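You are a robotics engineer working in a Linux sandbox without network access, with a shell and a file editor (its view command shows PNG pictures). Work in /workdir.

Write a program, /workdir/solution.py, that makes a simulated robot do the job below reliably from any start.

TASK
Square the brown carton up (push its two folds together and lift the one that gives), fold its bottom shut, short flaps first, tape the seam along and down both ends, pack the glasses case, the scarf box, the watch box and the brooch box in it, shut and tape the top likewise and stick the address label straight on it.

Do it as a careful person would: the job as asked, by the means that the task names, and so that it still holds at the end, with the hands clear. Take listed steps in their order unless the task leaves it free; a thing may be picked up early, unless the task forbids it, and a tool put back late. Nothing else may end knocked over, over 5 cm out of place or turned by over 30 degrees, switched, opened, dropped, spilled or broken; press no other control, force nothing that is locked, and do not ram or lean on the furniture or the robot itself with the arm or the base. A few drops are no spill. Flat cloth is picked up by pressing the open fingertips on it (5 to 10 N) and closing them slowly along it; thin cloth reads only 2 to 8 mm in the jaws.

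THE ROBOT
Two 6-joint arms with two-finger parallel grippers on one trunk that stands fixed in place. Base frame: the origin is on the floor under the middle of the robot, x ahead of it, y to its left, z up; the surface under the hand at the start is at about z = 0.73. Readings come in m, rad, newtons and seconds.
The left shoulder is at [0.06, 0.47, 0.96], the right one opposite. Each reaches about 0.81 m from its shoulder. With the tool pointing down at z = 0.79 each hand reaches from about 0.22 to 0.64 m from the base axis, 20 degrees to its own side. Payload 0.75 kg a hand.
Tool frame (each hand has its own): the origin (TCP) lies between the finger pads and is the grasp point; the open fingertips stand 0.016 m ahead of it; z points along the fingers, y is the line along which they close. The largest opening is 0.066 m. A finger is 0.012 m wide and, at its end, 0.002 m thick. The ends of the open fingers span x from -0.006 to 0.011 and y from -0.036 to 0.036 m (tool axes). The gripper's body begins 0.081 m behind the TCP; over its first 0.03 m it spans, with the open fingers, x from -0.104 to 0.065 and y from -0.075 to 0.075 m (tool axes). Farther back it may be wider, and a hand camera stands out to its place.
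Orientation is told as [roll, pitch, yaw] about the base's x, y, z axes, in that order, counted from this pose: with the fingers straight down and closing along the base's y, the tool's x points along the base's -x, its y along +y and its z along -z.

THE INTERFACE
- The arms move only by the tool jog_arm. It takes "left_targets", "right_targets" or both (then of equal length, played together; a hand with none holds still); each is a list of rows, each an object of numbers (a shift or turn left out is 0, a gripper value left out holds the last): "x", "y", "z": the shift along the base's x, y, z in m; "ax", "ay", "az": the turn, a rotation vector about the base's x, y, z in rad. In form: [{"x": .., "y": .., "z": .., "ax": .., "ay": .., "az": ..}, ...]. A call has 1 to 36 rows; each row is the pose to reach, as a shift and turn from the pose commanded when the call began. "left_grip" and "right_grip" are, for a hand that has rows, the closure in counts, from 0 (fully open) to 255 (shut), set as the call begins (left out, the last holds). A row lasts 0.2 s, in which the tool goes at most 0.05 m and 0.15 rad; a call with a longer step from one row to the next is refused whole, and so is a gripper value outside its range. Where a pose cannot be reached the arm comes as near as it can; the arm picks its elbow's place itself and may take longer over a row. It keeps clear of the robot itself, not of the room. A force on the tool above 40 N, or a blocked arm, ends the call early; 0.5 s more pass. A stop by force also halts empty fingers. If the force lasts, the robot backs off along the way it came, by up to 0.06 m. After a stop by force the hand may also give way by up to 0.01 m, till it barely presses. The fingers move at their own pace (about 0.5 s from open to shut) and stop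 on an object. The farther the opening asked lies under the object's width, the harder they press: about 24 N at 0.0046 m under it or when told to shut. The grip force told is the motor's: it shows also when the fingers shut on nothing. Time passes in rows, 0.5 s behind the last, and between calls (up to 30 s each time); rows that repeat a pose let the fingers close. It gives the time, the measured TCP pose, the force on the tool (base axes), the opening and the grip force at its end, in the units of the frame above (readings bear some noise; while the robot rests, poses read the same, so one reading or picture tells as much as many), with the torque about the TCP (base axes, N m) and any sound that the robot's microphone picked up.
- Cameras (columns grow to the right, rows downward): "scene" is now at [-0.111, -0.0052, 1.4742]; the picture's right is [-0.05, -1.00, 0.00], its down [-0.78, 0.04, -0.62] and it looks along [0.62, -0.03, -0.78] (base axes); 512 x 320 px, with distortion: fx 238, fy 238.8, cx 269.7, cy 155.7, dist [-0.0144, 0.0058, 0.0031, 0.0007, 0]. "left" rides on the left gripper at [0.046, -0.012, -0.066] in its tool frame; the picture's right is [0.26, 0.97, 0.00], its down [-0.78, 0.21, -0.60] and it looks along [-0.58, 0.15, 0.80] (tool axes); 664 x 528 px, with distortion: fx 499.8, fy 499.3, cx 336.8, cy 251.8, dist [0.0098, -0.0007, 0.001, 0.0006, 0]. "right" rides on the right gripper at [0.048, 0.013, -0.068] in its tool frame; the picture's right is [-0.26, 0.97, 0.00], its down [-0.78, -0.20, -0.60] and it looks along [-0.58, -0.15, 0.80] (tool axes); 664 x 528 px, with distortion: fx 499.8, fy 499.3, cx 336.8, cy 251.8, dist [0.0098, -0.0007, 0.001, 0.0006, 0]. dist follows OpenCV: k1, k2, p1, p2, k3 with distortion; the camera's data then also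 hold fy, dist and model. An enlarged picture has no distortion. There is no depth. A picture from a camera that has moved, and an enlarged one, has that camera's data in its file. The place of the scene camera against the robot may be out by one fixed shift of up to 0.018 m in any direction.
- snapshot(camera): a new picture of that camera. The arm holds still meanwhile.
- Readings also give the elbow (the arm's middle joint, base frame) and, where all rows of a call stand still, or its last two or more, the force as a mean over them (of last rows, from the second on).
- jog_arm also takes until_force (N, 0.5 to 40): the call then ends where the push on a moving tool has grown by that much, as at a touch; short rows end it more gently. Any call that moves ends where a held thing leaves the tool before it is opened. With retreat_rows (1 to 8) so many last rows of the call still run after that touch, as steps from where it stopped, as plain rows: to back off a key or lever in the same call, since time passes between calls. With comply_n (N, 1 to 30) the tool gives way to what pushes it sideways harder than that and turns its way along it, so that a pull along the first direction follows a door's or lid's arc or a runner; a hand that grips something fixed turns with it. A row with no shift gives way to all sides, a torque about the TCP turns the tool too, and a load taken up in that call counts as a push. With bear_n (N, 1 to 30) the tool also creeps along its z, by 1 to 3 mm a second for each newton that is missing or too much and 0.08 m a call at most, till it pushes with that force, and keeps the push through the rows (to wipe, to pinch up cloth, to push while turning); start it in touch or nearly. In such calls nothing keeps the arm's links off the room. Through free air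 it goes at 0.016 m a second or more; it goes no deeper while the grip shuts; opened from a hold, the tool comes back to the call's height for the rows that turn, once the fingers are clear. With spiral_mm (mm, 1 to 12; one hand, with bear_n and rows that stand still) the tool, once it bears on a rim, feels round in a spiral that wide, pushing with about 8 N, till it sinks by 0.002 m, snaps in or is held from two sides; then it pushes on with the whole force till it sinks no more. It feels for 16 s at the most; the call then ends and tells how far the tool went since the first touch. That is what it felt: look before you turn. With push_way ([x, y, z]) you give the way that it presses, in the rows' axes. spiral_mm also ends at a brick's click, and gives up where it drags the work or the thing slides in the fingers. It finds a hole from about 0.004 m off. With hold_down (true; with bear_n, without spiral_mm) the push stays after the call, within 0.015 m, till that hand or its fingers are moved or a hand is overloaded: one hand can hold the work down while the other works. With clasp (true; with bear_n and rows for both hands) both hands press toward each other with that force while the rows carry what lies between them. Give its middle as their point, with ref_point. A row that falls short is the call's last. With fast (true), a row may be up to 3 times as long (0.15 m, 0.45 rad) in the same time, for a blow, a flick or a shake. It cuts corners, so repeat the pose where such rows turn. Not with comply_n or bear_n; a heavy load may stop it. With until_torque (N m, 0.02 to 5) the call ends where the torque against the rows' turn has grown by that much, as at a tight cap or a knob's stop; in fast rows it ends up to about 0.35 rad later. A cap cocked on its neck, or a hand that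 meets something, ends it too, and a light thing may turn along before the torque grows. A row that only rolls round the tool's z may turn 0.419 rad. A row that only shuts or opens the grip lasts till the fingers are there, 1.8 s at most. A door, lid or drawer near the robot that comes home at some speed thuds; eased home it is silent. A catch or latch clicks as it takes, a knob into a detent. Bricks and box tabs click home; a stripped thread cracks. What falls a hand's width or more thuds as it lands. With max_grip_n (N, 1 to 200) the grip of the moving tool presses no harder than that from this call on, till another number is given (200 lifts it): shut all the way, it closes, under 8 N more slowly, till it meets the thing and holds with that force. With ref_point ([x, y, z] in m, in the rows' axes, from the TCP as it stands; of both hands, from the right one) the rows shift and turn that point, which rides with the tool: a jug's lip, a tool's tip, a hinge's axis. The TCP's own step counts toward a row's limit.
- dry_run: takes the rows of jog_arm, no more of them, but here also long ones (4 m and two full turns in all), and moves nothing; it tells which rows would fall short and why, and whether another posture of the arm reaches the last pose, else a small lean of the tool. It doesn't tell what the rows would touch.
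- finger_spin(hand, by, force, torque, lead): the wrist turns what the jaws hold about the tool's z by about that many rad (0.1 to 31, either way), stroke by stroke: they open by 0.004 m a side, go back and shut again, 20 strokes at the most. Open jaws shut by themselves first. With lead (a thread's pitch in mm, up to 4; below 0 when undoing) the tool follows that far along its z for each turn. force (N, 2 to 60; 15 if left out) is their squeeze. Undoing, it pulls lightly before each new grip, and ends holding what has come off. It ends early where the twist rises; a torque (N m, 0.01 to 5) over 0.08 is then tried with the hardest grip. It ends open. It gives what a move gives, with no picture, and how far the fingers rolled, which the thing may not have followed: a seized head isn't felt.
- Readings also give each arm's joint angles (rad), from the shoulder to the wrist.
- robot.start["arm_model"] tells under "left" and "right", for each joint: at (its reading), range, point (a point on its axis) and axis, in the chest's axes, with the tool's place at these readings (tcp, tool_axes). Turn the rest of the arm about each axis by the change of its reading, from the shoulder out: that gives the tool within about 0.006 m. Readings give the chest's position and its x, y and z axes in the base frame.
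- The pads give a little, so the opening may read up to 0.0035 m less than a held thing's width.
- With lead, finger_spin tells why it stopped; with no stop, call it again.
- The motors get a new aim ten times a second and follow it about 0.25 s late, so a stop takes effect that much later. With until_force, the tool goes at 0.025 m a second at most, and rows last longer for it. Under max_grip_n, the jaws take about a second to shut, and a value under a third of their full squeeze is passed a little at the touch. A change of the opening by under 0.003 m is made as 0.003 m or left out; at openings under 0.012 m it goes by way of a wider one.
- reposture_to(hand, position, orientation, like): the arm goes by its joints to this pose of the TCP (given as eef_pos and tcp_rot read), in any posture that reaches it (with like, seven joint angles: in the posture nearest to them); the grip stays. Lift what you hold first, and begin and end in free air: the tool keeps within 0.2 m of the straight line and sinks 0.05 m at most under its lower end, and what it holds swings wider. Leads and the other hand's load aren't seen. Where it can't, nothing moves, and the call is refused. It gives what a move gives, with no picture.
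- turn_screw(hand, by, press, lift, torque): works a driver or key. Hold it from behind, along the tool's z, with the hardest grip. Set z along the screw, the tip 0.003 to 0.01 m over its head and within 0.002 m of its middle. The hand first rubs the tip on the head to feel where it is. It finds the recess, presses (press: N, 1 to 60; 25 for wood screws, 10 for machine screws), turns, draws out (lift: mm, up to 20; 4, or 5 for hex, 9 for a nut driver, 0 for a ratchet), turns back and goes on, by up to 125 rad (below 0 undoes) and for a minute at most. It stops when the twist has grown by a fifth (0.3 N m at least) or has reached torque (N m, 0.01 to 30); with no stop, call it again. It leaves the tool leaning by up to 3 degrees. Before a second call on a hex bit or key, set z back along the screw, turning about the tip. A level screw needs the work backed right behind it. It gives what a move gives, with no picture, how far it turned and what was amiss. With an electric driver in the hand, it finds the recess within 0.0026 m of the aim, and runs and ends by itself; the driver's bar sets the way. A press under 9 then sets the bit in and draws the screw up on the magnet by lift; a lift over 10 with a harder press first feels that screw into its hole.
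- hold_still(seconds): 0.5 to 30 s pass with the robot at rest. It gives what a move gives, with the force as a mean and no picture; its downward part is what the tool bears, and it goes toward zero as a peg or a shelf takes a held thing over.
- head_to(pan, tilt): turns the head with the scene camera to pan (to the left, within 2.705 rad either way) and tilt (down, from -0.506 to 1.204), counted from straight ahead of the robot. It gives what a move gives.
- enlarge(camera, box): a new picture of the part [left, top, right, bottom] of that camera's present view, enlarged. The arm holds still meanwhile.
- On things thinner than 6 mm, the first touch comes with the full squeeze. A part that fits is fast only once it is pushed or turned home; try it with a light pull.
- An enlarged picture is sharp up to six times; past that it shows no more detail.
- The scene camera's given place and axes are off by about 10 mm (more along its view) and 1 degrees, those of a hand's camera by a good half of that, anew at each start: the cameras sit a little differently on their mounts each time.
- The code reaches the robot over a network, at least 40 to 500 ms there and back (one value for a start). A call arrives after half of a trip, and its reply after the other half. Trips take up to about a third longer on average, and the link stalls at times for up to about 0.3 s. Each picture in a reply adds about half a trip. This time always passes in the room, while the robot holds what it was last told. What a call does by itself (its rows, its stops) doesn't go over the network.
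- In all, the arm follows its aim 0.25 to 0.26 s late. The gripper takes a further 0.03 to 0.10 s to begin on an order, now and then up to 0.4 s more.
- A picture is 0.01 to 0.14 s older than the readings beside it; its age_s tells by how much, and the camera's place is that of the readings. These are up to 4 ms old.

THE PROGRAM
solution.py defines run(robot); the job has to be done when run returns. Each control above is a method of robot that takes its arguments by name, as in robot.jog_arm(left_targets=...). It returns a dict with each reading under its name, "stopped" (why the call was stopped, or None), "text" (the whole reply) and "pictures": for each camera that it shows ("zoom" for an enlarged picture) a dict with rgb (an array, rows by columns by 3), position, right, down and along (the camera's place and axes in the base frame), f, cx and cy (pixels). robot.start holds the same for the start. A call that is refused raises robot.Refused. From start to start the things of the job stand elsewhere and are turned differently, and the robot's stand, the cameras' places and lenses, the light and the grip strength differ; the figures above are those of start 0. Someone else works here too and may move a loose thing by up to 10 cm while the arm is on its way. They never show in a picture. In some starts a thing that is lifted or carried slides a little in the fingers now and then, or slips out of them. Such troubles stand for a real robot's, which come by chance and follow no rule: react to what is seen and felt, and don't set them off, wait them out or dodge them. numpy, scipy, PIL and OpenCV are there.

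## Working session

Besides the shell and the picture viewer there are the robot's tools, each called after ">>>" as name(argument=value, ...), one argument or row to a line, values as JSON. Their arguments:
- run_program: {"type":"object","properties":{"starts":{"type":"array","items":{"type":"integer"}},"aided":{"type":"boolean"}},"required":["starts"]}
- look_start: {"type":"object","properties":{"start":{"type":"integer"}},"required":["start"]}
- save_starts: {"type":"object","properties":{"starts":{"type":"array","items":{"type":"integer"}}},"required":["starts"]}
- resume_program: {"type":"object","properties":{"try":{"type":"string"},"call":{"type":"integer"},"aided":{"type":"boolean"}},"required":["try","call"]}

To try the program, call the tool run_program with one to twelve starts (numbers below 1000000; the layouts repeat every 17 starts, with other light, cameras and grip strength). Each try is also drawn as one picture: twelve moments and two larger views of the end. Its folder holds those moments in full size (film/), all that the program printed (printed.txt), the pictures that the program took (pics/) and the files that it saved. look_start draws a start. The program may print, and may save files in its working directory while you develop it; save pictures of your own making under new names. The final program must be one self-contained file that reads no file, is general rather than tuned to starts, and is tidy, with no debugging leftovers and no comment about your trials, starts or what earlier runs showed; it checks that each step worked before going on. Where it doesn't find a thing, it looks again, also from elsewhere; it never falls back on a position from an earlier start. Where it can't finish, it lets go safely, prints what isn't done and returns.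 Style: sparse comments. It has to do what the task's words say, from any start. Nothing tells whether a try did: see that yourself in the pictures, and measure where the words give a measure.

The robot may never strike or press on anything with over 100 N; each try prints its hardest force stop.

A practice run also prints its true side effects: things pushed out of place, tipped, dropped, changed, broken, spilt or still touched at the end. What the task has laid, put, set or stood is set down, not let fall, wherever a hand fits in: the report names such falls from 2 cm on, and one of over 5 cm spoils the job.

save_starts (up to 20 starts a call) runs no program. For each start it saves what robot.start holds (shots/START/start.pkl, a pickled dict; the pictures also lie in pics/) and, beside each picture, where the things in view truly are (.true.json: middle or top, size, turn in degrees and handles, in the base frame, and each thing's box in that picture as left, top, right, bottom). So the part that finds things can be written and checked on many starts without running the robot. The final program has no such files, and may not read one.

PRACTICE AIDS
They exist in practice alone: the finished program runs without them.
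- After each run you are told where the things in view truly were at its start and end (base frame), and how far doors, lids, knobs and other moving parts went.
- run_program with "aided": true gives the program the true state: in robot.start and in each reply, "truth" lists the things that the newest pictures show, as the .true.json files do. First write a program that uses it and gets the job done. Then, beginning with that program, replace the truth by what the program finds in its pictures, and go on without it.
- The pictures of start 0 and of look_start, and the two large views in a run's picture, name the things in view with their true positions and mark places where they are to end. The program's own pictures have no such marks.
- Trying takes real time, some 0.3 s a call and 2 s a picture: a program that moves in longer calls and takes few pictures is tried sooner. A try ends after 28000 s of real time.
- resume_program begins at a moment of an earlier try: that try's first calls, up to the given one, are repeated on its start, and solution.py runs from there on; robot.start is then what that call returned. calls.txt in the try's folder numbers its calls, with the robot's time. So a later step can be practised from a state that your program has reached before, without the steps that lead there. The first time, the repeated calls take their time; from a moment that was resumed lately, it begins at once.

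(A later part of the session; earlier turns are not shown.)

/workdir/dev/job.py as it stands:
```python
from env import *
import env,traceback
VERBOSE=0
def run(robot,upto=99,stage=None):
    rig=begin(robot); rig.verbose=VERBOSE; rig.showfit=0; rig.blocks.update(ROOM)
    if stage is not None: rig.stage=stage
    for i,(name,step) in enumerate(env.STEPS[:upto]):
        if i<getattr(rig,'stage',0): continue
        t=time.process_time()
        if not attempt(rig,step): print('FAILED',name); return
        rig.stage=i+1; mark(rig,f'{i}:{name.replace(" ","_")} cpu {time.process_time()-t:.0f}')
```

```bash
cd /workdir && cat dev/step.py; echo ----; cat dev/step_full.py; echo ----; cat dev/stub.py; echo ----; cat dev/near.py; cat dev/queue.json; ls runs | tail -20
```

```text
import job,env,json
from env import *
def run(robot):
    Q=json.load(open('/workdir/dev/queue.json')); skew,lean,extra=Q.pop(0); json.dump(Q,open('/workdir/dev/queue.json','w'))
    rig=begin(robot); rig.verbose=0; rig.showfit=0
    self=Taping(rig,False); self.aside=.002; self.see_rock()
    print('MARK off call',f'{skew}/{lean}/{extra}/g{rig.now["right_grip_force"]}')
    pitches=(12, 20) if self.box.rim > LOW_RIM else (28, 33)
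    pitch, least = [np.interp(rig.now["right_grip_force"], (21, 25), span) for span in (pitches, (2.4, 3.1))]
    least+=extra
    self.lean,self.skew = lean,rad(skew)
    self.come_to((-END - 0.022, 0.012, pitch), (-END - 0.022, -0.01, pitch))
    self.correct(X * 0.005)
    for push in least + vec(0, 0.6, 1.2):
        if push > least:
            self.roll((-END, -0.034, pitch), (-END, -0.01, pitch))
        for depth in (0.01, 0.034):
            self.bear(-END, -depth, pitch, push, 0)
            gshow(self, "wall")
    print('cells')
----
import job,env,traceback
from env import *
_follow=Rig.follow
def follow(rig,ways,*a,**k):
    for h,w in ways.items():
        p=min(w,key=lambda p:slack(h,p)); s=slack(h,p)
        if s<0:
            q=inverse(h,*p); over=(norm(p[0]-0.2*p[1][:,2]-shoulder(h))-0.6058)*1000
            print(f'\n   LIMIT {h} {s:.2f} q={q.round(2)} over={over:.0f}',[f'{f.name}:{f.lineno}' for f in traceback.extract_stack() if '/src/' in f.filename and '20_' not in f.filename][-2:])
    return _follow(rig,ways,*a,**k)
Rig.follow=follow
def run(robot):
    job.run(robot)
----
import sys,contextlib,traceback
sys.path.insert(0,'/workdir/dev')
def run(robot):
    with open('log.txt','w',buffering=1) as f, contextlib.redirect_stdout(f):
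        try:
            import step
            step.run(robot)
        except Exception: print('CRASH',traceback.format_exc()[-900:])
    L=open('log.txt').read().splitlines()
    print(*[l[:250] for l in ([l for l in L if l.startswith('MARK')][-1:]+[l for l in L if l.startswith(('FAILED','CRASH','label '))])],sep='\n')
----
import re,sys,glob
for run in sys.argv[2:]:
    t=open(glob.glob(f'/workdir/runs/{run}*/log.txt')[0]).read()
    for k,b in enumerate(t.split('MARK off')[1:][:int(sys.argv[1])]):
        b=b.split('MARK')[0]; o=[]
        for l in b.splitlines():
            m=re.search(r'(pre|wall) w([\d.]+) n \[(.*?)\] rock (\S+) (?:TRUE \[(.*?)\] err \[(.*?)\] axis \[(.*?)\] box \[(.*?)\])?',l)
            g=''.join('/'+x for x in re.findall(r'give (\S+)',l))
            if g: o.append(g)
            if 'rip' in l: o.append('RIP')
            if m: o.append(f"{m[1][0]} r{m[4]} T({','.join((m[5] or '').split())}) ax({','.join((m[7] or '').split())}) |")
            if 'cells' in l: c=' '.join(l.split('cells')[1].split())
        print(run[-3:],k,b.split()[1],*o,c)
[[9, 0.15, 0]]129_start93
129_start94
129_start95
130_start90
131_start90
132_start90
133_start90
134_start100
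134_start101
134_start102
134_start103
134_start104
134_start105
134_start106
134_start107
134_start96
134_start97
134_start98
134_start99
135_start99
```

```bash
cd /workdir && cat src/50_carton.py
```

```text
# Handling the carton

HOLD = -0.05
MOST_LAG = 0.072  # an arm much farther behind its command counts as blocked
HIGH_RIM, LOW_RIM = TABLE + FLAP + WALL + 0.001, TABLE + WALL + 0.002


def free_place(rig, x, y, yaw, rim, flaps=(0, 0, 0, 0), play=0.04):
    """The carton as near this place as the things round it allow."""
    edge = vec([(a, b, 0) for a in np.linspace(-1, 1, 9) for b in np.linspace(-1, 1, 7)]) * (LONG / 2 + BOARD, SHORT / 2 + BOARD, 0)
    foot, others = edge @ rz(rad(yaw)).T + vec(x, y, TABLE), rig.others("table", *CARTON)
    moves = [vec(a, b, 0) for a, b in itertools.product(np.linspace(-play, play, 9), repeat=2)]
    move = max(moves, key=lambda m: min(gap_to_blocks(foot + m, 0, others), 0.014) - 0.15 * norm(m)
               + min(foot[:, 0].min() + m[0] - rig.edge + 0.03, 0))
    return Box(vec(x, y, 0) + move, rad(yaw), rim, flaps)


def roomiest(hand, ways, enough=0.3):
    """Of several ways for a hand, the one that keeps its joints farthest from their ends."""
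    def worth(way):
        q = vec([inverse(hand, *pose) for pose in way])
        jump = abs(np.diff(q, axis=0)).max() if len(q) > 1 else 0
        return min(min(slack(hand, pose) for pose in way), enough) - (jump > 2) - 0.02 * abs(q[:, 5]).max() * (enough > 0.2)
    return max(ways, key=worth)


def pusher(sleeve, angle, push=0.0, press=0.0, clear=0.0, above=0.0):
    """The right hand with its fingers' sides on the fold that rises.

    As the walls stand up it leans over them and bears down with one finger's edge, so that the carton does not slide."""
    left, a = sleeve.left, rad(angle)
    corner = sleeve.middle - left * (LONG / 2 + clear) + SHORT * (Z * np.sin(a) - left * np.cos(a)) + Z * (2 * BOARD + above)
    roll, slope = rad(np.interp(angle, (45, 85), (0, 45))), rad(np.interp(angle, (20, 45, 95, 135), (6, 25, 72, 64)))
    taper = np.arctan(0.2 * np.cos(roll) + 0.46 * np.sin(roll))
    normal = left * np.cos(slope) - Z * np.sin(slope)
    R = turn(normal * rad(np.interp(angle, (70, 135), (0, -30)))) @ facing(slanted(-left, np.degrees(slope - taper)), left) @ rz(-roll)
    back = np.interp(angle, (0, 60, 90), (0.01, 0.015, 0.028))
    point = vec(0.0075 + 0.2 * back, (0.016 + 0.46 * back) * min(roll * 4, 1), 0.016 - back)
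    return pressing("right", (corner - R @ point, R), unit(sleeve.middle + left * LONG / 2 - corner) * push + normal * press, corner)


def stopper(sleeve, push=0.0, press=0.0, clear=0.0, above=0.0, tilt=21):
    """The left hand with its tips on the table and their corners against the fold that stays down, as high as its crease."""
    point = sleeve.middle + sleeve.left * (LONG / 2 + clear) + Z * (BOARD + above)
    R = facing(slanted(-sleeve.left, tilt), -sleeve.left)
    return pressing("left", (point - R @ vec(0.009, 0, 0.0155), R), -sleeve.left * push - Z * press, point)


def room_to_square(rig, sleeve):
    """The least gap between the other things and the hands or the carton, if it is squared here."""
    others = rig.others("table", *CARTON)
    upright = clasping(sleeve.middle + Z * 0.11 - sleeve.axis * 0.02, sleeve.left, LONG / 2 + 0.03, -sleeve.axis, np.eye(3), 0 * Z)
    reach = [slack("left", stopper(sleeve, clear=-0.01)), *[slack(h, upright[h]) for h in HANDS],
             *[slack("right", pusher(sleeve, *at)) for at in ((2,), (135,), (82, 0, 0, 0, 0.07))]]
    return min((min(reach) - 0.06) * 0.1, clearance("left", stopper(sleeve, clear=0.008), others, hand_points(0.012)),
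               clearance("right", pusher(sleeve, 2, clear=0.008), others, hand_points(0.03)),
               *[gap_to_blocks(Sleeve(sleeve.middle, sleeve.yaw, rad(a)).skin(), 0, others) for a in (2, 20, 45, 90, 135)],
               (sleeve.middle[0] - rig.edge - 0.085) * 0.2)


def better_place(rig, sleeve):
    """Where the flat carton can be dragged straight, with more room to square it; None if it has enough."""
    room, others = room_to_square(rig, sleeve), rig.others("table", "platform", *CARTON)
    if room > 0.001:
        return None
    least = min(gap_to_blocks(sleeve.skin(), 0, others), 0.002) - 0.002
    best, score = None, room + 0.002
    for move in itertools.product(np.arange(-0.14, 0.15, 0.01), np.arange(-0.1, 0.11, 0.01), [0]):
        cost = 0.04 * norm(move)
        if 0.012 - cost > score and gap_to_blocks(np.vstack([sleeve.skin() + vec(move) * t for t in (0.25, 0.5, 0.75, 1)]), 0, others) > least:
            place = Sleeve(sleeve.middle + move, sleeve.yaw, FLAT)
            worth = min(room_to_square(rig, place), 0.012) - cost
            if worth > score:
                best, score = place, worth
    return best


def drag(rig, sleeve, target):
    """Moves the flat carton with the right hand's fingertips pressed on its middle."""
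    def hand(middle, up=0.0, press=0.0):
        point = middle - sleeve.left * 0.09 + Z * (0.008 + up)
        return pressing("right", tip_at(point, facing(-Z, -sleeve.axis)), -Z * press, point)

    def miss():
        return (hand(target.middle)[0] - rig.pose("right")[0]) * (1, 1, 0)

    rig.go("right", hand(sleeve.middle, 0.05 + sleeve.rise[2]), grip=FULL)
    if apart(find_sleeve(rig, sleeve.centre, [sleeve.angle], HANDS), sleeve) > 0.01:
        return
    rig.go("right", hand(sleeve.middle, 0.012 + sleeve.rise[2]))
    rig.line("right", hand(sleeve.middle), hand(sleeve.middle, 0, 6), hand(target.middle, 0, 6), speed=0.007, rest=1)
    beyond = 0 * Z
    for _ in range(3):
        if norm(miss()) > 0.003 and norm(beyond) < 0.04:
            beyond = beyond + miss() * min(1, 0.02 / norm(miss()))
            rig.line("right", hand(target.middle + beyond, 0, 6), speed=0.007, rest=1)
    reached = target.middle - miss()
    rig.line("right", hand(reached, 0, 6), hand(reached), hand(reached, 0.06), speed=0.012)


def raise_walls(rig, sleeve, tilt):
    """Pushes the two folds together and lifts the right one until the walls stand. Tells whether they did."""
    def hands(s, above):
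        return {"left": stopper(s, 0, 0, 0.006, above, tilt), "right": pusher(s, np.degrees(s.angle), 0, 0, 0.006, above)}

    def pushing(a, push):
        return {"left": stopper(s, 0.8 * push, 3, tilt=tilt), "right": pusher(s, max(a, angle), push if angle < 10 else min(push, 6))}

    def squeeze(*steps, **options):
        rig.lead([pushing(*step) for step in steps], **options)
        return norm(rig.tip("left") - rig.tip("right"))

    rig.travel(hands(sleeve, 0.07), grips={"left": 0.012, "right": 0.03})
    s = find_sleeve(rig, sleeve.centre, [sleeve.angle], HANDS)
    if apart(s, sleeve) > 0.008:
        return False
    angle = np.degrees(s.angle)
    most = 15 * min(1, MOST_LAG / max(norm(pushing(5, 15)[h][0] - pushing(5, 0)[h][0]) for h in HANDS))
    rig.travel(hands(s, 0.02))
    rig.lead([hands(s, 0.006)], speed=0.015)
    rig.settle(*HANDS, within=0.001)
    rig.lead([{"left": stopper(s, 0, 1, 0.004, tilt=tilt), "right": pusher(s, angle, clear=0.004)}], speed=0.005, rest=1)
    squeeze((2, 3), (5, 5), speed=0.006, rest=1)
    span = squeeze((5, most), speed=0.003, rest=7)
    rig.note("squeezed")
    shrunk = span - squeeze((10, most), (18, 10), (28, 7), speed=0.006, rest=1)
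    rig.note(f"raised {shrunk * 1000:.0f}")
    if shrunk < 0.005 and angle < 10:
        squeeze((5, 6), (2, 2), speed=0.01)
        rig.lead([hands(s, 0.003), hands(s, 0.06)], speed=0.01)
        return False
    rig.lead([{"left": stopper(s, back, max(0, 3 - 200 * up), clear, up, lean), "right": pusher(s, max(a, angle), push, press)}
              for a, push, press, back, clear, up, lean in
              ((45, 5, 0, 3, 0, 0, tilt), (60, 2, 2, 2, 0, 0, tilt), (73, 0, 4, 1.5, 0, 0.012, 27), (84, 0, 4, 1, 0, 0.035, 35),
               (95, 0, 4, 0.5, 0.008, 0.05, 40))], speed=0.01, rest=2)
    rig.note("stood")
    rig.line("left", stopper(s, 0, 0, 0.04, 0.07, 40), stopper(s, 0, 0, 0.1, 0.15, 34), stopper(s, 0, 0, 0.2, 0.2))
    return True


def overbend(rig, sleeve, seconds):
    """Bends the walls past square for a while, so that they spring back to square."""
    rig.note("alone")
    rig.line("right", *[pusher(sleeve, a, 0, 4) for a in (100, 110, 120, 128)], pusher(sleeve, 135, 0, 6), speed=0.012, rest=2)
    rig.note("overbent")
    rig.robot.hold_still(seconds=seconds)
    rig.line("right", *[pusher(sleeve, a, above=0.016 * min(1, (135 - a) / 25)) for a in (125, 110, 95, 85)],
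             pusher(sleeve, 82, clear=0.04, above=0.07), speed=0.02)


def square_up(rig):
    seconds, drags = 10, 0
    for tilt in (21, 21, 21, 25, 18, 21, 25, 18, 21, 25, 18, 21):
        sleeve = rig.things["carton"]
        if sleeve.angle > rad(85 if seconds < 30 else 80):
            return
        target = sleeve.angle < rad(35) and drags < 5 and better_place(rig, Sleeve(sleeve.middle, sleeve.yaw, FLAT))
        angles = FLAT, rad(15), rad(45), rad(75), SQUARE
        try:
            if target:
                drags += 1
                drag(rig, sleeve, target)
            elif raise_walls(rig, sleeve, tilt):
                overbend(rig, rig.things["carton"], seconds)
                seconds, angles = min(2 * seconds, 30), angles[::-1]
        except Failed as trouble:
            print("Squaring again:", trouble)
            rig.withdraw(*HANDS)
            review_items(rig)
        find_sleeve(rig, rig.things["carton"].centre, angles, HANDS)
    raise Failed("the carton does not open")


def clasping(centre, n, half, side, roll, offset, push=0.0):
    """Both hands' tips on two opposite walls: the shut left hand is the pivot, the open right one does the turning."""
    R = facing(n, roll @ side)
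    axes = {"left": facing(slanted(heading(rad(-75)) - 1.5 * n, 81), -Z - 0.35 * X), "right": turn(R[:, 1] * -rad(10) * R[2, 0]) @ R}
    out = {}
    for hand, R in axes.items():
        point, inward = centre + SIDE[hand] * n * half + roll @ offset, -SIDE[hand] * n
        corner = R @ vec(0.0045, 0, 0) + inward * 0.005 * abs(inward @ R[:, 0])
        out[hand] = pressing(hand, tip_at(point - corner, R), inward * push, point)
    return out


def clasp(rig, thing, find, grasp, half, target, target_axis, angle, lift):
    """Takes the carton between the hands, turns it about the line between them and sets it down.

    Grasp gives the carton's centre, the way to the left hand, the right hand's x and how far the tips are off the centre."""
    def hands(thing, centre, n, gap, roll=0.0, push=0.0):
        _, axis, side, offset = grasp(thing)
        swung = rz(bearing(n) - bearing(axis))
        return clasping(centre, n, half + gap, swung @ side, turn(n * roll), swung @ offset, push)

    def hover(thing):
        middle, axis = grasp(thing)[:2]
        rig.travel(hands(thing, middle + Z * 0.04, axis, 0.03), grips={"left": 0, "right": 0.06})

    thing, push, top = approach(thing, hover, find), 6, vec(target[0], target[1], lift)
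    middle, axis = grasp(thing)[:2]
    rig.lead([hands(thing, middle, axis, 0.012)], speed=0.02)
    rig.settle(*HANDS)
    rig.lead([hands(thing, middle, axis, 0, 0, push)], speed=0.008, rest=1)
    rig.note("clasped")
    steps = [hands(thing, middle + Z * 0.03, axis, 0, 0, push)]
    for t in np.linspace(0, 1, 1 + int(abs(angle) / rad(10)))[1:]:
        s = min(1, 0.3 + 0.7 * abs(angle) * t / rad(30))
        steps.append(hands(thing, middle + (top - middle) * s, unit(axis + (target_axis - axis) * min(1, 2 * t)), 0, angle * t, push))
    rig.lead(steps, speed=0.02, swing=0.1, rest=1)
    rig.note("turned")
    rig.lead([hands(thing, target, target_axis, 0, angle, push)], speed=0.012, rest=1)
    rig.note("down")
    rig.lead([hands(thing, target, target_axis, 0.012, angle)], speed=0.01)
    rig.lead([hands(thing, target + Z * 0.04, target_axis, 0.05, angle)])


def lying_grasp(sleeve):
    return sleeve.centre, sleeve.left, -sleeve.axis, Z * 0.018 - sleeve.axis * 0.022


def stand_on_top(rig, sleeve, place):
    """Stands the squared carton on its top flaps, with its long side from left to right."""
    clasp(rig, sleeve, lambda s: find_sleeve(rig, s.centre, [SQUARE], HANDS), lying_grasp, LONG / 2 + BOARD,
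          vec(place[0], place[1], TABLE + FLAP + WALL / 2), Y, np.pi / 2, 0.91)
    return find_box(rig, Box(place, np.pi / 2, TABLE + FLAP + WALL + 0.001), free=HANDS)


def turn_over(rig, box, place):
    clasp(rig, box, lambda b: find_box(rig, b, free=HANDS), lambda b: (b.at(0, 0, -WALL / 2), b.across, Z, -Z * 0.022), SHORT / 2 + BOARD,
          place.at(0, 0, 0.003 - WALL / 2), place.across, -np.pi, 0.925)
    return find_box(rig, place, free=HANDS)


def flap_way(hand, hinge, inward, arc, fingers, opening=FULL, side=1):
    """Poses that lead the leading fingertip round a hinge: (angle from upright, radius, force).

    The finger is on the flap's outside for side 1 and on its inside for side -1."""
    ways = []
    for sign in (1, -1):
        R = facing(fingers, sign * np.cross(Z, inward))
        finger = R @ vec(0.003, (opening / 2 + 0.001) * np.sign(R[:, 1] @ inward), 0.016)
        way = []
        for angle, radius, force in arc:
            out, onward = Z * np.cos(rad(angle)) + inward * np.sin(rad(angle)), inward * np.cos(rad(angle)) - Z * np.sin(rad(angle))
            point = hinge + out * radius - onward * BOARD * (side > 0)
            way.append(pressing(hand, (point - finger, R), onward * force * side, point))
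        ways.append(way)
    return roomiest(hand, ways)


def splay_long_flaps(rig):
    """Bends both long flaps outward, so that the hand fits between them. Their edges need not slide on the fingers."""
    def ways(box):
        out = {}
        for hand, tilt in (("left", 35), ("right", 25)):
            tips = [FLAP * heading(-rad(a)) - 0.018 * heading(-rad(max(a, tilt + 5))) for a in (-12, 0, 15, 30, 45, 60, 72, 82)]
            arc = [(np.degrees(bearing(t)), norm(t), 1.5 * (i > 1)) for i, t in enumerate(tips)]
            out[hand] = flap_way(hand, box.at(0, SIDE[hand] * SHORT / 2), -SIDE[hand] * box.across, arc,
                                 slanted(-SIDE[hand] * box.across, tilt) + box.along * 0.3 * (hand == "left"), 0.045, -1)
        return out

    def hover(box):
        rig.travel({h: (w[0][0] - w[0][1][:, 2] * 0.05, w[0][1]) for h, w in ways(box).items()}, grips=dict.fromkeys(HANDS, 0.045))

    for _ in range(3):
        box = approach(rig.things["carton"].near_yaw(0), hover, lambda b: find_box(rig, b, (1, 3), HANDS))
        rig.settle(*HANDS)
        rig.follow(ways(box), speed=0.012, rest=2)
        rig.note("splayed")
        rig.robot.hold_still(seconds=8)
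        rig.follow({h: [w[-2], w[-3], (w[-3][0] + Z * 0.07, w[-3][1])] for h, w in ways(box).items()}, speed=0.015)
        keep(rig, box.bent(0, -45))
        rig.park(*HANDS)
        box = find_box(rig, box.bent(0, -35), (1, 3), HANDS)
        for side in (1, -1):
            if box.flaps[2 - side] > -40:
                angle = spread_angle(rig, rig.zoom(box.at(0, 0, -0.03), 2.4), box, side)
                box = keep(rig, box.folded({2 - side: angle} if angle else {}))
        if box.flaps[1::2].max() < -25:
            return
    raise Failed("the long flaps do not stay apart")


def fold_short_flaps(rig, packed):
    """Both short flaps at once, so that the carton stays put, and well past flat, so that they stay down.

    The open sleeve tends to shear under the push, which jams the flaps. Pushing a little off the middle holds it square."""
    depth, opening = (124, 0) if packed else (138, FULL)
    arc = [(-18, 0.11, 0) if packed else (-35, 0.075, 0), (-15, 0.055, 0)]
    arc += [(a, 0.045, 3) for a in range(0, depth - 4, 15)] + [(depth, 0.045, 5)]

    def ways(box):
        box = box.near_yaw(rad(130))
        fingers = {h: slanted(-SIDE[h] * box.along, 40) for h in HANDS}
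        if packed:
            fingers = {"left": slanted(box.across - 0.5 * box.along, 38), "right": slanted(box.along, 8)}
        return {h: flap_way(h, box.at(SIDE[h] * LONG / 2, 0.03 if packed else SIDE[h] * aside, -0.004), -SIDE[h] * box.along,
                            arc, fingers[h], opening) for h in HANDS}

    def hover(box):
        rig.travel({h: w[0] for h, w in ways(box).items()}, grips=dict.fromkeys(HANDS, opening))

    for aside in (0.008, 0.018, 0, 0.028):
        box = approach(rig.things["carton"], hover, lambda b: find_box(rig, b, free=HANDS))
        way = ways(box)
        rig.follow({h: w[1:2] for h, w in way.items()})
        rig.settle(*HANDS)
        rig.follow({h: w[2:9] for h, w in way.items()}, speed=0.01, rest=1)
        jammed = max(rig.pose(h)[0][2] - rig.aim[h][0][2] for h in HANDS) > 0.013
        fine(rig, f"level {jammed}")  #dev
        if not jammed:
            rig.follow({h: w[9:] for h, w in way.items()}, speed=0.01, rest=2)
            rig.note("bent")
            rig.robot.hold_still(seconds=10)
        rig.follow({h: [(rig.aim[h][0] + Z * 0.05, w[0][1]), (w[0][0] + Z * 0.03, w[0][1])] for h, w in way.items()}, speed=0.02)
        box = find_box(rig, box.folded({0: 30 if jammed else 75, 2: 30 if jammed else 75}), (0, 2), HANDS)
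        rig.note(f"shorts {box.flaps.round()}")
        if box.flaps[::2].min() > 40 and not jammed:
            keep(rig, box.folded(dict.fromkeys((0, 2), 78 if packed else 88)))
            return
    raise Failed("the short flaps do not stay down")


def slide(rig, box, target, flap):
    """Pinches an upright flap, given by the way from the middle to it, and slides the carton to the target."""
    def way(box):
        stages = [Box(box.middle + (target.middle - box.middle) * t, box.yaw + wrap(target.yaw - box.yaw) * t, box.rim)
                  for t in np.linspace(0, 1, 10)]
        return roomiest("right", [[(b.at(flap[0] * (LONG + BOARD) / 2, flap[1] * (SHORT + BOARD) / 2, FLAP - 0.022),
                                    facing(-Z, sign * (b.across if flap[0] else b.along))) for b in stages] for sign in (1, -1)])

    def hover(box):
        p, R = way(box)[0]
        rig.go("right", (p + Z * 0.06, R), grip=0.05)

    for _ in range(3):
        box = approach(box, hover, lambda b: find_box(rig, b, free=["right"]))
        rig.line("right", way(box)[0], speed=0.02)
        rig.settle("right")
        rig.grip("right", 0, max_grip_n=200)
        rig.line("right", *[(p + Z * 0.003, R) for p, R in way(box)], speed=0.012, swing=0.08)
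        rig.settle("right")
        rig.note("swung")
        rig.grip("right", 0.04)
        rig.shift("right", Z * 0.06)
        box = find_box(rig, Box(target.middle, target.yaw, box.rim, box.flaps), free=["right"])
        if apart(box, target) < 0.016:
            return box
    raise Failed("the carton does not follow the hand")


def on_seam(box, along, across=0.0, up=0.0, force=0 * Z):
    """The open left hand with its fingertips astride the seam."""
    way = unit(box.along - box.across)
    point = box.at(along, across, BOARD + 0.004 + up)
    return pressing("left", tip_at(point, facing(slanted(way, 42), -way)), force, point)


class Closing:
    """Folds both long flaps flat and leaves the left hand holding them down."""

    def __init__(self, rig):
        self.rig, self.box, self.force = rig, rig.things["carton"].near_yaw(0), 2.0

    def hand(self, hand, inward, up, push=0.0, press=0.0):
        """A hand with its leading fingertips so far inward of its flap's hinge and above it."""
        box = self.box
        if hand == "left":
            return on_seam(box, 0.015, SHORT / 2 + 0.031 - inward, up - BOARD, -box.across * push - Z * press)
        point = box.at(0.005, inward - SHORT / 2 - 0.008, up + 0.003)
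        return pressing(hand, tip_at(point, facing(slanted(box.across, 35), box.across)), box.across * push - Z * press, point)

    def on_flap(self, hand, angle):
        radius = np.interp(angle, (44, 60), (0.07, 0.069 if hand == "left" else 0.062))
        sin, cos = np.sin(rad(angle)), np.cos(rad(angle))
        press = max(self.force * sin, np.interp(angle, (45, 60, 75, 90), (0, 2, 4, 8.5)))
        return self.hand(hand, radius * sin - BOARD * cos, radius * cos + BOARD * sin, self.force * cos, press)

    def wedge(self, back, up, push=0.0):
        """The right hand across the short flaps, with its tips inside the left wall."""
        point = self.box.at(0, SHORT / 2 - 0.004 - back, up)
        return pressing("right", tip_at(point, facing(slanted(self.box.across, 56), -self.box.across)), self.box.across * push, point)

    def hover(self, box, poses):
        self.box = box
        self.rig.travel(poses(), grips=dict.fromkeys(HANDS, FULL))

    def approach(self, poses):
        approach(self.box, lambda box: self.hover(box, poses), lambda box: find_box(self.rig, box, free=HANDS))

    def bend(self, first, poses):
        """Bends flaps half way in, and pushes as hard as their creases turn out to need."""
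        for angles in (range(first, 1, 15), [15], [30], [44], [44]):
            ways = {h: [poses(a)[h] for a in angles] for h in poses(0)}
            self.rig.follow(ways, speed=0.012, rest=1)
            push = self.rig.effort({h: -SIDE[h] * self.box.across for h in ways})
            self.force = np.clip(push / np.cos(rad(angles[-1])) + 0.3, 1.5, 7)
            print(f"   crease {angles[-1]} {self.force:.1f}", end="")  #dev

    def lies_flat(self, *hands):
        """The fingertips tell. If it has to be done again, a flap that was down springs back only half way."""
        tips = {h: (self.rig.tip(h) - self.box.at(0, 0)) @ rz(self.box.yaw) for h in hands}
        print("   tips", (vec(list(tips.values()))[:, 1:] * 1000).round().ravel())  #dev
        down = {h: tip[2] < 0.02 and abs(tip[1]) - 0.02 * (h == "left") < 0.058 for h, tip in tips.items()}
        if not all(down.values()):
            keep(self.rig, self.box.folded({2 - SIDE[h]: 55 * down[h] for h in hands}))
            raise Failed("a long flap does not go down")

    def both(self):
        self.approach(lambda: {h: self.hand(h, -0.035, 0.06) for h in HANDS})
        self.rig.settle(*HANDS)
        self.bend(-15, lambda a: {h: self.on_flap(h, a) for h in HANDS})
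        self.rig.lead([{h: self.on_flap(h, a) for h in HANDS} for a in (60, 75, 90)], speed=0.01, rest=3)

    def in_turn(self, creased, stiff):
        """A flap that has been folded before does not push back, so its hand lays it flat and holds the carton by it."""
        def poses(a):
            return {stiff: self.on_flap(stiff, a), creased: self.hand(creased, 0.065, BOARD, self.force * np.cos(rad(a)), 8.5)}

        self.approach(lambda: {h: self.hand(h, -0.035, 0.06) for h in HANDS})
        self.rig.settle(*HANDS)
        self.rig.line(creased, *[self.on_flap(creased, a) for a in (0, 30, 44, 60, 75, 90)], speed=0.012, rest=1)
        self.bend(-15, poses)
        self.rig.lead([poses(a) for a in (60, 75, 90)], speed=0.01, rest=3)

    def left_first(self):
        """In the packed carton the short flaps stay half up, so the right hand holds them down for the left flap."""
        rig = self.rig
        self.approach(lambda: {"left": self.hand("left", -0.085, 0.055), "right": self.wedge(0.05, 0.11)})
        rig.line("right", self.wedge(0.012, 0.04), speed=0.02)
        rig.settle(*HANDS)
        rig.line("right", self.wedge(0.008, 0), self.wedge(0.002, -0.018), speed=0.01, rest=1)
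        rig.note("wedged")
        self.bend(-45, lambda a: {"left": self.on_flap("left", a), "right": self.wedge(0.002, -0.018, self.force * np.cos(rad(a)) * (a > -45))})
        rig.grip("right", 0.02, rest=6)
        rig.note("left half")
        rig.lead([{"left": self.on_flap("left", a), "right": self.wedge(back, up)} for a, back, up in
                  ((52, 0.015, -0.01), (60, 0.04, 0.005), (68, 0.075, 0.028), (76, 0.11, 0.06), (85, 0.14, 0.09), (90, 0.17, 0.12))], speed=0.012)
        rig.note("left flat")
        self.lies_flat("left")
        self.box = find_box(rig, self.box.folded({0: 90, 1: 90, 2: 90}), [3])

    def right_last(self):
        rig = self.rig
        rig.go("right", self.hand("right", -0.085, 0.055), grip=FULL)
        rig.line("left", self.hand("left", 0.065, BOARD, 0, 8), speed=0.01)
        self.bend(-45, lambda a: {"right": self.on_flap("right", a)})
        rig.line("right", *[self.on_flap("right", a) for a in (60, 75, 90)], speed=0.012, rest=3)

    def hold(self):
        """The left hand goes astride the seam and takes the right flap over."""
        rig = self.rig
        rig.note("folded")
        box = self.box = find_box(rig, self.box.bent(90, 90))
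        self.lies_flat(*HANDS)
        rig.line("left", self.hand("left", 0.07, BOARD + 0.004, 0, 3), on_seam(box, HOLD + 0.015, 0.02, 0.005, -box.across - Z * 2),
                 on_seam(box, HOLD, 0, 0.004, -box.across - Z * 2), speed=0.01, rest=1)
        rig.settle("left", within=0.006)
        rig.line("left", on_seam(box, HOLD, force=-Z * 9), speed=0.01, rest=1)
        rig.line("right", self.hand("right", 0.06, 0.04), self.hand("right", -0.03, 0.08))
        rig.note("held")
        box = find_box(rig, box)
        view = rig.zoom(box.at(0, 0), 3.2)
        gap = view.sample(plane(box.at(0, -0.04), box.along * 0.005, -box.across * 0.005, 7, 7), evidence(rig, view, ["carton"], []))
        print("   gap", gap.mean().round(2))  #dev
        if gap.mean() < 0.25:
            raise Failed("the right long flap does not stay down")


def fold_long_flaps(rig, packed):
    closing = Closing(rig)
    left, right = closing.box.flaps[1::2] > 40
    if packed and not left:
        closing.left_first()
        closing.right_last()
    elif packed or left == right:
        closing.both()
    else:
        closing.in_turn(*HANDS[::1 if left else -1])
    closing.hold()
```

```bash
cd /workdir && cat src/90_job.py src/80_label.py; cat dev/env.py | head -80
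```

```text
# The job. Each step begins by looking, so that it can be done again after a hitch.


def stand(rig):
    review_items(rig)
    if isinstance(rig.things["carton"], Sleeve):
        square_up(rig)
        stand_on_top(rig, rig.things["carton"], free_place(rig, 0.41, -0.18, 90, HIGH_RIM).middle)


def swing_bottom(rig):
    rig.park("left")
    box = rig.things["carton"].near_yaw(rad(125))
    slide(rig, box, free_place(rig, 0.4, -0.16, 158, HIGH_RIM, play=0.02), (0, 1 if box.flaps[1] < 40 else -1))


def swing_top(rig):
    rig.park("left")
    slide(rig, rig.things["carton"].near_yaw(0), free_place(rig, 0.42, -0.155, -22, LOW_RIM, play=0.015), (-1, 0))


def seal(rig, packed):
    box = rig.things["carton"].near_yaw(0)
    held = box.flaps.min() > 80 and seam_taped(rig, find_box(rig, box, free=HANDS)).sum() > 3
    if not packed and np.ptp(box.flaps[1::2]) > 40 and find_box(rig, box, [box.flaps.argmin()], HANDS).flaps.min() < 14:
        swing_bottom(rig)
    if not held:
        fold_long_flaps(rig, packed)
    tape_seam(rig, not held)
    rig.park(*HANDS)
    rig.note("taped", 3)


def turn_up(rig):
    review_items(rig)
    if rig.things["carton"].rim > LOW_RIM:
        turn_over(rig, rig.things["carton"].near_yaw(0), free_place(rig, 0.42, -0.21, -5, LOW_RIM))


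STEPS = [("find the things", take_stock),
         ("square the carton up", square_up),
         ("stand it on its top", stand),
         ("fold the bottom's short flaps", lambda rig: fold_short_flaps(rig, False)),
         ("turn it for taping", swing_bottom),
         ("shut and tape the bottom", lambda rig: seal(rig, False)),
         ("turn it upright", turn_up),
         ("spread the top's long flaps", splay_long_flaps),
         ("pack the four things", pack),
         ("turn it for taping", swing_top),
         ("fold the top's short flaps", lambda rig: fold_short_flaps(rig, True)),
         ("shut and tape the top", lambda rig: seal(rig, True)),
         ("stick the label on", stick_label)]


def make_safe(rig):
    """Lays the tape gun back, lets go of the rest and parks the hands."""
    for _ in range(3):
        if rig.gun and holding(rig, "right"):
            with contextlib.suppress(Failed):
                rig.resync("right")
                rig.shift("right", Z * (0.05 if rig.aim["right"][0][2] < 1.15 else -0.05), speed=0.015)
            with contextlib.suppress(Failed):
                put_gun_back(rig)
    rig.gun = None
    for hand in HANDS[::-1]:
        with contextlib.suppress(Failed):
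            rig.withdraw(hand)


def attempt(rig, step):
    for _ in range(3):
        try:
            step(rig)
            return True
        except (Failed, rig.robot.Refused) as trouble:
            print("Trouble:", trouble)
            print([f"{f.name}:{f.lineno}" for f in __import__("traceback").extract_tb(trouble.__traceback__)[1:]])  #dev
            rig.note("trouble")
            make_safe(rig)
    return False


def run(robot):
    rig = Rig(robot)
    for n, (_, step) in enumerate(STEPS):
        if not attempt(rig, step):
            print("Not done:", "; ".join(name for name, _ in STEPS[n:]))
            return
    print("The carton is packed, taped and labelled.")


# Labelling

LABEL = "address label"
LABEL_ASIDE = 0.04


def label_pinch(label, skew, back=0.0, up=0.0):
    """The left hand with its jaws over and under the near end of a level label, whose cross axis stays level in them."""
    R = rz(label.yaw) @ ry(rad(28)) @ rz(skew) @ facing(X, Y)
    p, R = tip_at(label.middle - heading(label.yaw) * (label.length / 2 - 0.013 + back) + Z * (label.height + up), R)
    return p - R[:, 0] * 0.0025, R


def label_place(box):
    return Item(LABEL, box.at(0, LABEL_ASIDE), box.yaw, (*SIZES[LABEL][:2], box.rim + BOARD - TABLE))


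def peel_label(rig, skew):
    """Takes the label by its overhanging end and lifts it off its feeder."""
    for up in (-0.002, 0, -0.004):
        label = approach(rig.things[LABEL], lambda seen: rig.go("left", label_pinch(seen, skew, 0.05, 0.005), grip=0.03),
                         lambda seen: find_item(rig, LABEL, seen.middle, ["left"]))
        rig.line("left", label_pinch(label, skew, 0.025, up), speed=0.02)
        rig.settle("left", within=0.001)
        rig.line("left", label_pinch(label, skew, 0, up), speed=0.01, rest=1)
        rig.grip("left", 0, rest=5, max_grip_n=200)
        lshow(rig, "shut")
        rig.line("left", label_pinch(label, skew, 0, 0.03), label_pinch(label, skew, 0.01, 0.1), speed=0.01)
        rig.load["left"] = [vec([(0, -0.03, 0.06, 0.05)])]
        lshow(rig, "up")
        rig.go("left", label_pinch(label_place(rig.things["carton"]), skew, -0.028, 0.1), pace=0.6)
        view = rig.zoom(label.middle, 4)
        if item_evidence(rig, view, LABEL)[outline(view, label.parts()) > 0].mean() < 0:
            return
        rig.load["left"] = ()
    raise Failed("the label does not come off its feeder")


def stick_label(rig):
    def press(along, up, force=0.0):
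        point = place.middle + box.along * along + Z * (place.height + up)
        return pressing("right", tip_at(point, facing(-Z, box.along)), -Z * force, point)

    def lay(back, up):
        return label_pinch(place, skew, back, up)

    label, box = find_item(rig, LABEL, rig.things[LABEL].middle, HANDS), find_box(rig, rig.things["carton"], free=HANDS)
    skew = max(rad(np.arange(-25, 6, 5)), key=lambda s: min(slack("left", label_pinch(at, s, *off)) for at in (label, label_place(box))
                                                            for off in ((0, 0), (0.05, 0), (0, 0.1))))
    print("skew", np.degrees(skew))  #dev
    peel_label(rig, skew)
    box = find_box(rig, box)
    place = label_place(box)
    rig.line("left", lay(-0.028, 0.075), speed=0.01)
    rig.settle("left", within=0.001)
    rig.line("left", lay(-0.026, 0.062), lay(-0.016, 0.045), lay(-0.005, 0.025), lay(0, 0.008), speed=0.005, rest=1)
    rig.go("right", press(0.04, 0.04), grip=0.045)
    rig.settle("right")
    rig.line("right", press(0.04, 0), press(0.04, 0, 6), speed=0.008, rest=3)
    lshow(rig, "pressed")
    rig.line("left", lay(0, 0.012), grip=0.008, rest=3)
    rig.load["left"] = ()
    rig.line("left", lay(0.03, 0.012), speed=0.005, rest=1)
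    rig.line("left", lay(0.05, 0.06), speed=0.02)
    rig.park("left")
    for along in (0.02, 0, -0.02, -0.04):
        rig.line("right", press(along + 0.02, 0.008), press(along, 0.008), press(along, 0), press(along, 0, 6), speed=0.01, rest=2)
    rig.line("right", press(-0.04, 0), press(-0.04, 0.06), speed=0.02)
    rig.park("right")
    lshow(rig, "done")
    place = label_place(find_box(rig, box))
    view = rig.zoom(place.middle + Z * place.height, 5)
    seen, (alike, _), _ = fit_item(view, item_evidence(rig, view, LABEL), place)
    print("label", alike, (seen.middle - place.middle) * 1000, np.degrees(seen.yaw - place.yaw))  #dev
    if alike < 0.8 or abs(seen.yaw - place.yaw) > rad(5):
        raise Failed("the label does not lie flat and straight on the carton")
"""dev harness: loads src/*.py into this namespace and adds state saving and truth"""
import glob,os,pickle,time,sys
for _f in sorted(glob.glob('/workdir/src/*.py')): exec(compile(open(_f).read(),_f,'exec'))
np.set_printoptions(precision=3,suppress=True,linewidth=170)
deg=np.degrees
class Spy:
    def __init__(s,robot):
        s._r=robot; s.start=robot.start; s.Refused=robot.Refused; s.n=0; s.truth={}; s.fresh={}; s.last=robot.start; s.log=[]; s._take(robot.start)
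    def _take(s,r):
        if 'left_eef_pos' in r: s.last=r
        for t in r.get('truth') or []: s.truth[t['name']]=t
        if r.get('truth') and r.get('pictures'): s.fresh={t['name']:t for t in r['truth']}
    def __getattr__(s,k):
        f=getattr(s._r,k)
        def g(**kw):
            s.n+=1
            try: r=f(**kw)
            except s.Refused as e: print(f'   [{s.n}] REFUSED {k}',str(e)[:200]); raise
            s._take(r)
            extra=[l for l in r['text'].split('\n') if l and not l.startswith(('time','left_','right_','chest','head','left joints','right joints','stops so far','hardest'))]
            if extra and k not in('snapshot','enlarge','head_to'): print(f'   [{s.n}]>>',' | '.join(extra).replace('the force on the tool changed by as much as was asked; the commanded pose now lies on the row\'s line, as far along as the tool got','touch')[:200])
            if r.get('stopped') and 'left_force' in r: print('     F',r['left_force'],r['right_force'],'qL',r['left_joint angles'],'qR',r['right_joint angles'])
            return r
        return g
def _key(r): return vec(r['time'],*r['left_eef_pos'],*r['right_eef_pos'])
def mark(rig,name):
    spy=rig.robot; rig.now=spy.hold_still(seconds=0.5)
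    d={k:v for k,v in rig.__dict__.items() if k!='robot'}
    pickle.dump((d,spy.n,spy.truth),open('/workdir/state/%s.pkl'%'_'.join(map(str,_key(rig.now))),'wb')); print(f'MARK {name} call {spy.n} t={rig.now["time"]}')
def begin(robot,cls=None):
    spy=Spy(robot); cls=cls or Rig
    if robot.start['time']==0: return cls(spy)
    me=_key(robot.start); c=[]
    for f in glob.glob('/workdir/state/*.pkl'):
        d=abs(vec([float(x) for x in os.path.basename(f)[:-4].split('_')])-me)
        if d[1:].max()<0.02 and d[0]<30: c.append((round(d[1:].max()*1000+d[0],1),-os.path.getmtime(f),f))
    d,spy.n,t=pickle.load(open(min(c)[2],'rb')); spy.truth={**t,**spy.truth}; print('resumed, mismatch',min(c)[0])
    rig=cls.__new__(cls); rig.__dict__.update(d); rig.robot=spy; rig.now=robot.start
    rig.rips=getattr(rig,'rips',0); rig.contrast=getattr(rig,'contrast',0.046); rig.home=getattr(rig,'home',None)
    if 'drift' not in d:
        rig.drift={h:np.zeros(6) for h in HANDS}; rig.trim={h:np.zeros(6) for h in HANDS}; rig.weight={h:(0.,np.zeros(3)) for h in HANDS}
    return rig
def say(rig,tag='',hs=HANDS):
    for h in hs:
        p,R=rig.pose(h)
        print(f"[{rig.robot.n}] {tag} {h[0]} p={p} e={((p-rig.aim[h][0])*1000).round()} er={deg(rotvec(R@rig.aim[h][1].T)).round()} F={vec(rig.now[h+'_force']).round()} w={rig.width(h)}".replace(". "," ").replace(".]","]").replace("  "," "))
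def cframe(rig):
    """carton centre and axes (to left wall, to back wall, to top) from the newest truth"""
    T={k.replace('brown carton','').strip():v for k,v in rig.robot.fresh.items() if k.startswith('brown carton')}
    M={'':(0,-.0867,0),'back wall':(0,.0867,0),'left wall':(.1218,0,0),'right wall':(-.1218,0,0)}
    a=[];w=[]
    for k,v in M.items():
        if k in T: a.append(v); w.append(T[k]['centre'])
    for s,m in (('front',(0,-.0867,.051)),('back',(0,.0867,.051)),('left',(.1218,0,.047)),('right',(-.1218,0,.047))):
        for e,g in (('top',1),('bottom',-1)):
            k=f'{s} {e} flap'
            if k in T: a.append((m[0],m[1],m[2]*g)); w.append(T[k]['pivot'])
    if len(a)<3: return np.zeros(3),np.eye(3)
    a=vec(a);w=vec(w); R=Rotation.align_vectors(w-w.mean(0),a-a.mean(0))[0].as_matrix()
    return w.mean(0)-R@a.mean(0),R
def cshow(rig,tag=''):
    c,R=cframe(rig); o=[]; F=rig.robot.fresh
    for n in ('left wall','left bottom','right bottom','front bottom','back bottom','left top','right top','front top','back top'):
        t=F.get('brown carton '+n+('' if 'wall' in n else ' flap'))
        if n=='left wall' and not t: t=F.get('brown carton right wall')
        o.append('%.0f'%t['now'] if t else '?')
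    print(f'{tag}:',f'c={c} long={R[:,0].round(2)} up={R[:,2].round(2)}' if o[0]=='?' or abs(float(o[0])-90)<15 else '',f'wall {o[0]} B',*o[1:5],'T',*o[5:]); return c,R
def _note(rig,tag,times=2.2):
    rig.zoom(vec(0.42,-0.17,0.87),times)
    if tag in('touch','lifted','in','dragged'): print(tag,end=' ')
    else: cshow(rig,tag)
    if getattr(rig,'verbose',1): say(rig,'')
    if tag in('touch','lifted','in','out','dragged'):
        h=[h for h in HANDS if norm(rig.aim[h][0]-PARK[h][0])>.05]; say(rig,'',h)
        near=[t for n,t in rig.robot.fresh.items() if n in ITEMS and h and norm(vec(t['centre'])-rig.pose(h[0])[0])<.1]
        if tag in('lifted','in'): print('     ',*[f"{t['name'][:5]} {t['centre']} {t['yaw']} tilt {t['tilt']}" for t in near])
Rig.note=_note
def now(rig,n):
    t=rig.robot.fresh.get('brown carton '+n) or rig.robot.truth.get('brown carton '+n); return t['now']
def gshow(tp,tag=''):
```

```bash
cd /workdir && python dev/near.py 3 135_start99 | cut -c1-1500; python dev/near.py 4 134_start107 | cut -c1-900; cp dev/stub.py solution.py; echo '[[8,0.15,0],[4,0.15,0],[8,0.15,0]]' > dev/queue.json
```

```text
t99 0 9/0.15/0/g19.9 p r-1.4 T(-156,1,-6) ax(4,6) | /-2.9/0.1 w r-1.8 T(-135,-1,-6) ax(2,5) | /-1.4 w r-1.6 T(-137,-0,-31) ax(1,4) | RIP /-0.7 w r-1.8 T(-135,-4,-8) ax(-0,3) | /-5.0/-0.7 w r1.1 T(-137,-20,-35) ax(-10,-2) | /-0.3 w r0.8 T(-137,-21,-14) ax(-10,-1) | /0.8 w r-0.1 T(-139,-19,-40) ax(-10,-2) | 
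107 0 250 p r-1.1 T(-149,-2,-11) ax(-1,5) | /3.1 RIP /0.3 w r-1.4 T(-137,-5,-11) ax(-2,4) | /0.2 w r-1.2 T(-136,-6,-32) ax(-2,4) | /-0.7 w r-1.7 T(-137,-6,-56) ax(-2,4) | [0.88 0.03 0.02]
107 1 365 p r-2.3 T(-151,8,-5) ax(1,5) | /0.2 RIP /-0.5 w r-4.0 T(-136,3,-11) ax(-0,2) | RIP /0.3 w r-4.0 T(-136,1,-32) ax(-1,1) | /-0.0 w r-4.1 T(-136,1,-56) ax(-1,1) | [0.88 0.8 0.04]
107 2 434 p r-1.3 T(-151,-1,-12) ax(1,3) | /-0.2 w r-1.4 T(-137,-4,-13) ax(0,3) | RIP /-0.4 w r-1.1 T(-135,-8,-36) ax(-1,3) | /-0.1 w r-1.0 T(-136,-7,-62) ax(-1,3) | [0.9 0.79 0.79]
107 3 870 p r-1.0 T(-154,5,-7) ax(-2,7) | /-0.6/-5.0/-5.0/-3.1/-0.6 w r0.2 T(-138,-19,-18) ax(-17,-1) | /-1.2 w r0.1 T(-139,-18,-42) ax(-18,-2) | /0.9 w r0.0 T(-139,-18,-20) ax(-18,-2) | /-0.4 w r-0.1 T(-140,-19,-43) ax(-18,-2) | /0.0 w r-0.6 T(-140,-18,-20) ax(-18,-2) | /-0.7 w r-1.0 T(-140,-20,-44) ax(-19,-3) | /0.2 w r-1.0 T(-140,-21,-67) ax(-19,-2) | [0.04 0.04 0.35]
```

>>> resume_program(
  try="134_start107",
  call=870,
  aided=true,
)

```text
start 107: the program ran to its end; ended at 1513 s after 44 calls; force stops 0; side effects: carton back top is still touched; tape gun is still touched; picture: runs/136_start107/film.png
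truly, at the start (base frame, m): brown carton middle [0.487, -0.145, 0.732], turned -90.0 degrees; glasses case middle [0.453, 0.105, 0.748], turned -89.0 degrees; brown carton inside top [0.442, -0.145, 0.818], turned -90.0 degrees; scarf box middle [0.537, 0.105, 0.745], turned -92.0 degrees; watch box middle [0.367, 0.055, 0.75], turned -88.0 degrees; brooch box middle [0.369, 0.221, 0.744], turned -39.0 degrees; address label middle [0.65, 0.115, 0.805], turned -90.0 degrees; brown carton left bottom flap middle [0.397, -0.11, 0.739], turned to 0.0 degrees (shut 90.0, open 0.0); brown carton front bottom flap middle [0.393, -0.145, 0.732], turned to 0.0 degrees (shut 90.0, open 0.0); brown carton left wall middle [0.487, -0.11, 0.739], turned to 2.0 degrees (shut 90.0, open 0.0); brown carton back bottom flap middle [0.393, -0.315, 0.742], turned to 0.0 degrees (shut 90.0, open 0.0); brown carton back wall middle [0.487, -0.315, 0.742], turned to 178.0 degrees (shut 90.0, open 0.0); brown carton left top flap middle [0.577, -0.11, 0.739], turned to 0.0 degrees (shut 90.0, open 0.0); brown carton front top flap middle [0.581, -0.145, 0.732], turned to 0.0 degrees (shut 90.0, open 0.0); phone bridge middle [0.567, 0.295, 0.747], turned -90.0 degrees; light bar middle [0.567, 0.359, 0.752], turned 0.0 degrees
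truly, at the end (base frame, m): brown carton middle [0.389, -0.237, 0.782], turned 153.0 degrees; glasses case middle [0.415, -0.105, 0.755], turned 157.0 degrees; scarf box middle [0.375, -0.177, 0.752], turned -26.0 degrees; watch box middle [0.475, -0.238, 0.757], turned -17.0 degrees; brooch box middle [0.51, -0.162, 0.751], turned 153.0 degrees; address label middle [0.65, 0.115, 0.805], turned -90.0 degrees; brown carton back top flap middle [0.444, -0.119, 0.833], turned to 90.3 degrees (shut 90.0, open 0.0); brown carton back wall middle [0.463, -0.08, 0.782], turned to 91.7 degrees (shut 90.0, open 0.0); red tape gun middle [0.216, -0.065, 0.904], turned -35.0 degrees; brown carton right top flap middle [0.357, -0.122, 0.829], turned to 90.0 degrees (shut 90.0, open 0.0); brown carton left top flap middle [0.496, -0.195, 0.829], turned to 90.0 degrees (shut 90.0, open 0.0); brown carton front top flap middle [0.409, -0.199, 0.833], turned to 90.1 degrees (shut 90.0, open 0.0); brown carton right wall middle [0.318, -0.103, 0.782], turned to 88.3 degrees (shut 90.0, open 0.0); brown carton left bottom flap middle [0.496, -0.195, 0.735], turned to 89.7 degrees (shut 90.0, open 0.0); brown carton front bottom flap middle [0.409, -0.199, 0.732], turned to 90.0 degrees (shut 90.0, open 0.0); brown carton left wall middle [0.535, -0.214, 0.782], turned to 88.3 degrees (shut 90.0, open 0.0)
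truly, parts that move: brown carton left bottom flap turns from 90 (shut) to 0 (open) degrees: 0 at the start, 0 to 148.1 on the way, 89.7 at the end; brown carton front bottom flap turns from 90 (shut) to 0 (open) degrees: 0 at the start, -1.6 to 90.3 on the way, 90 at the end; brown carton left wall turns from 90 (shut) to 0 (open) degrees: 2 at the start, 2 to 135 on the way, 88.3 at the end; brown carton back bottom flap turns from 90 (shut) to 0 (open) degrees: 0 at the start, -1.7 to 90.3 on the way, 90 at the end; brown carton back wall turns from 90 (shut) to 0 (open) degrees: 178 at the start, 45 to 178 on the way, 91.7 at the end; brown carton left top flap turns from 90 (shut) to 0 (open) degrees: 0 at the start, -1.5 to 126.2 on the way, 90 at the end; brown carton front top flap turns from 90 (shut) to 0 (open) degrees: 0 at the start, -83.3 to 90.3 on the way, 90.1 at the end; brown carton back top flap turns from 90 (shut) to 0 (open) degrees: 0 at the start, -82.1 to 90.3 on the way, 90.3 at the end
```

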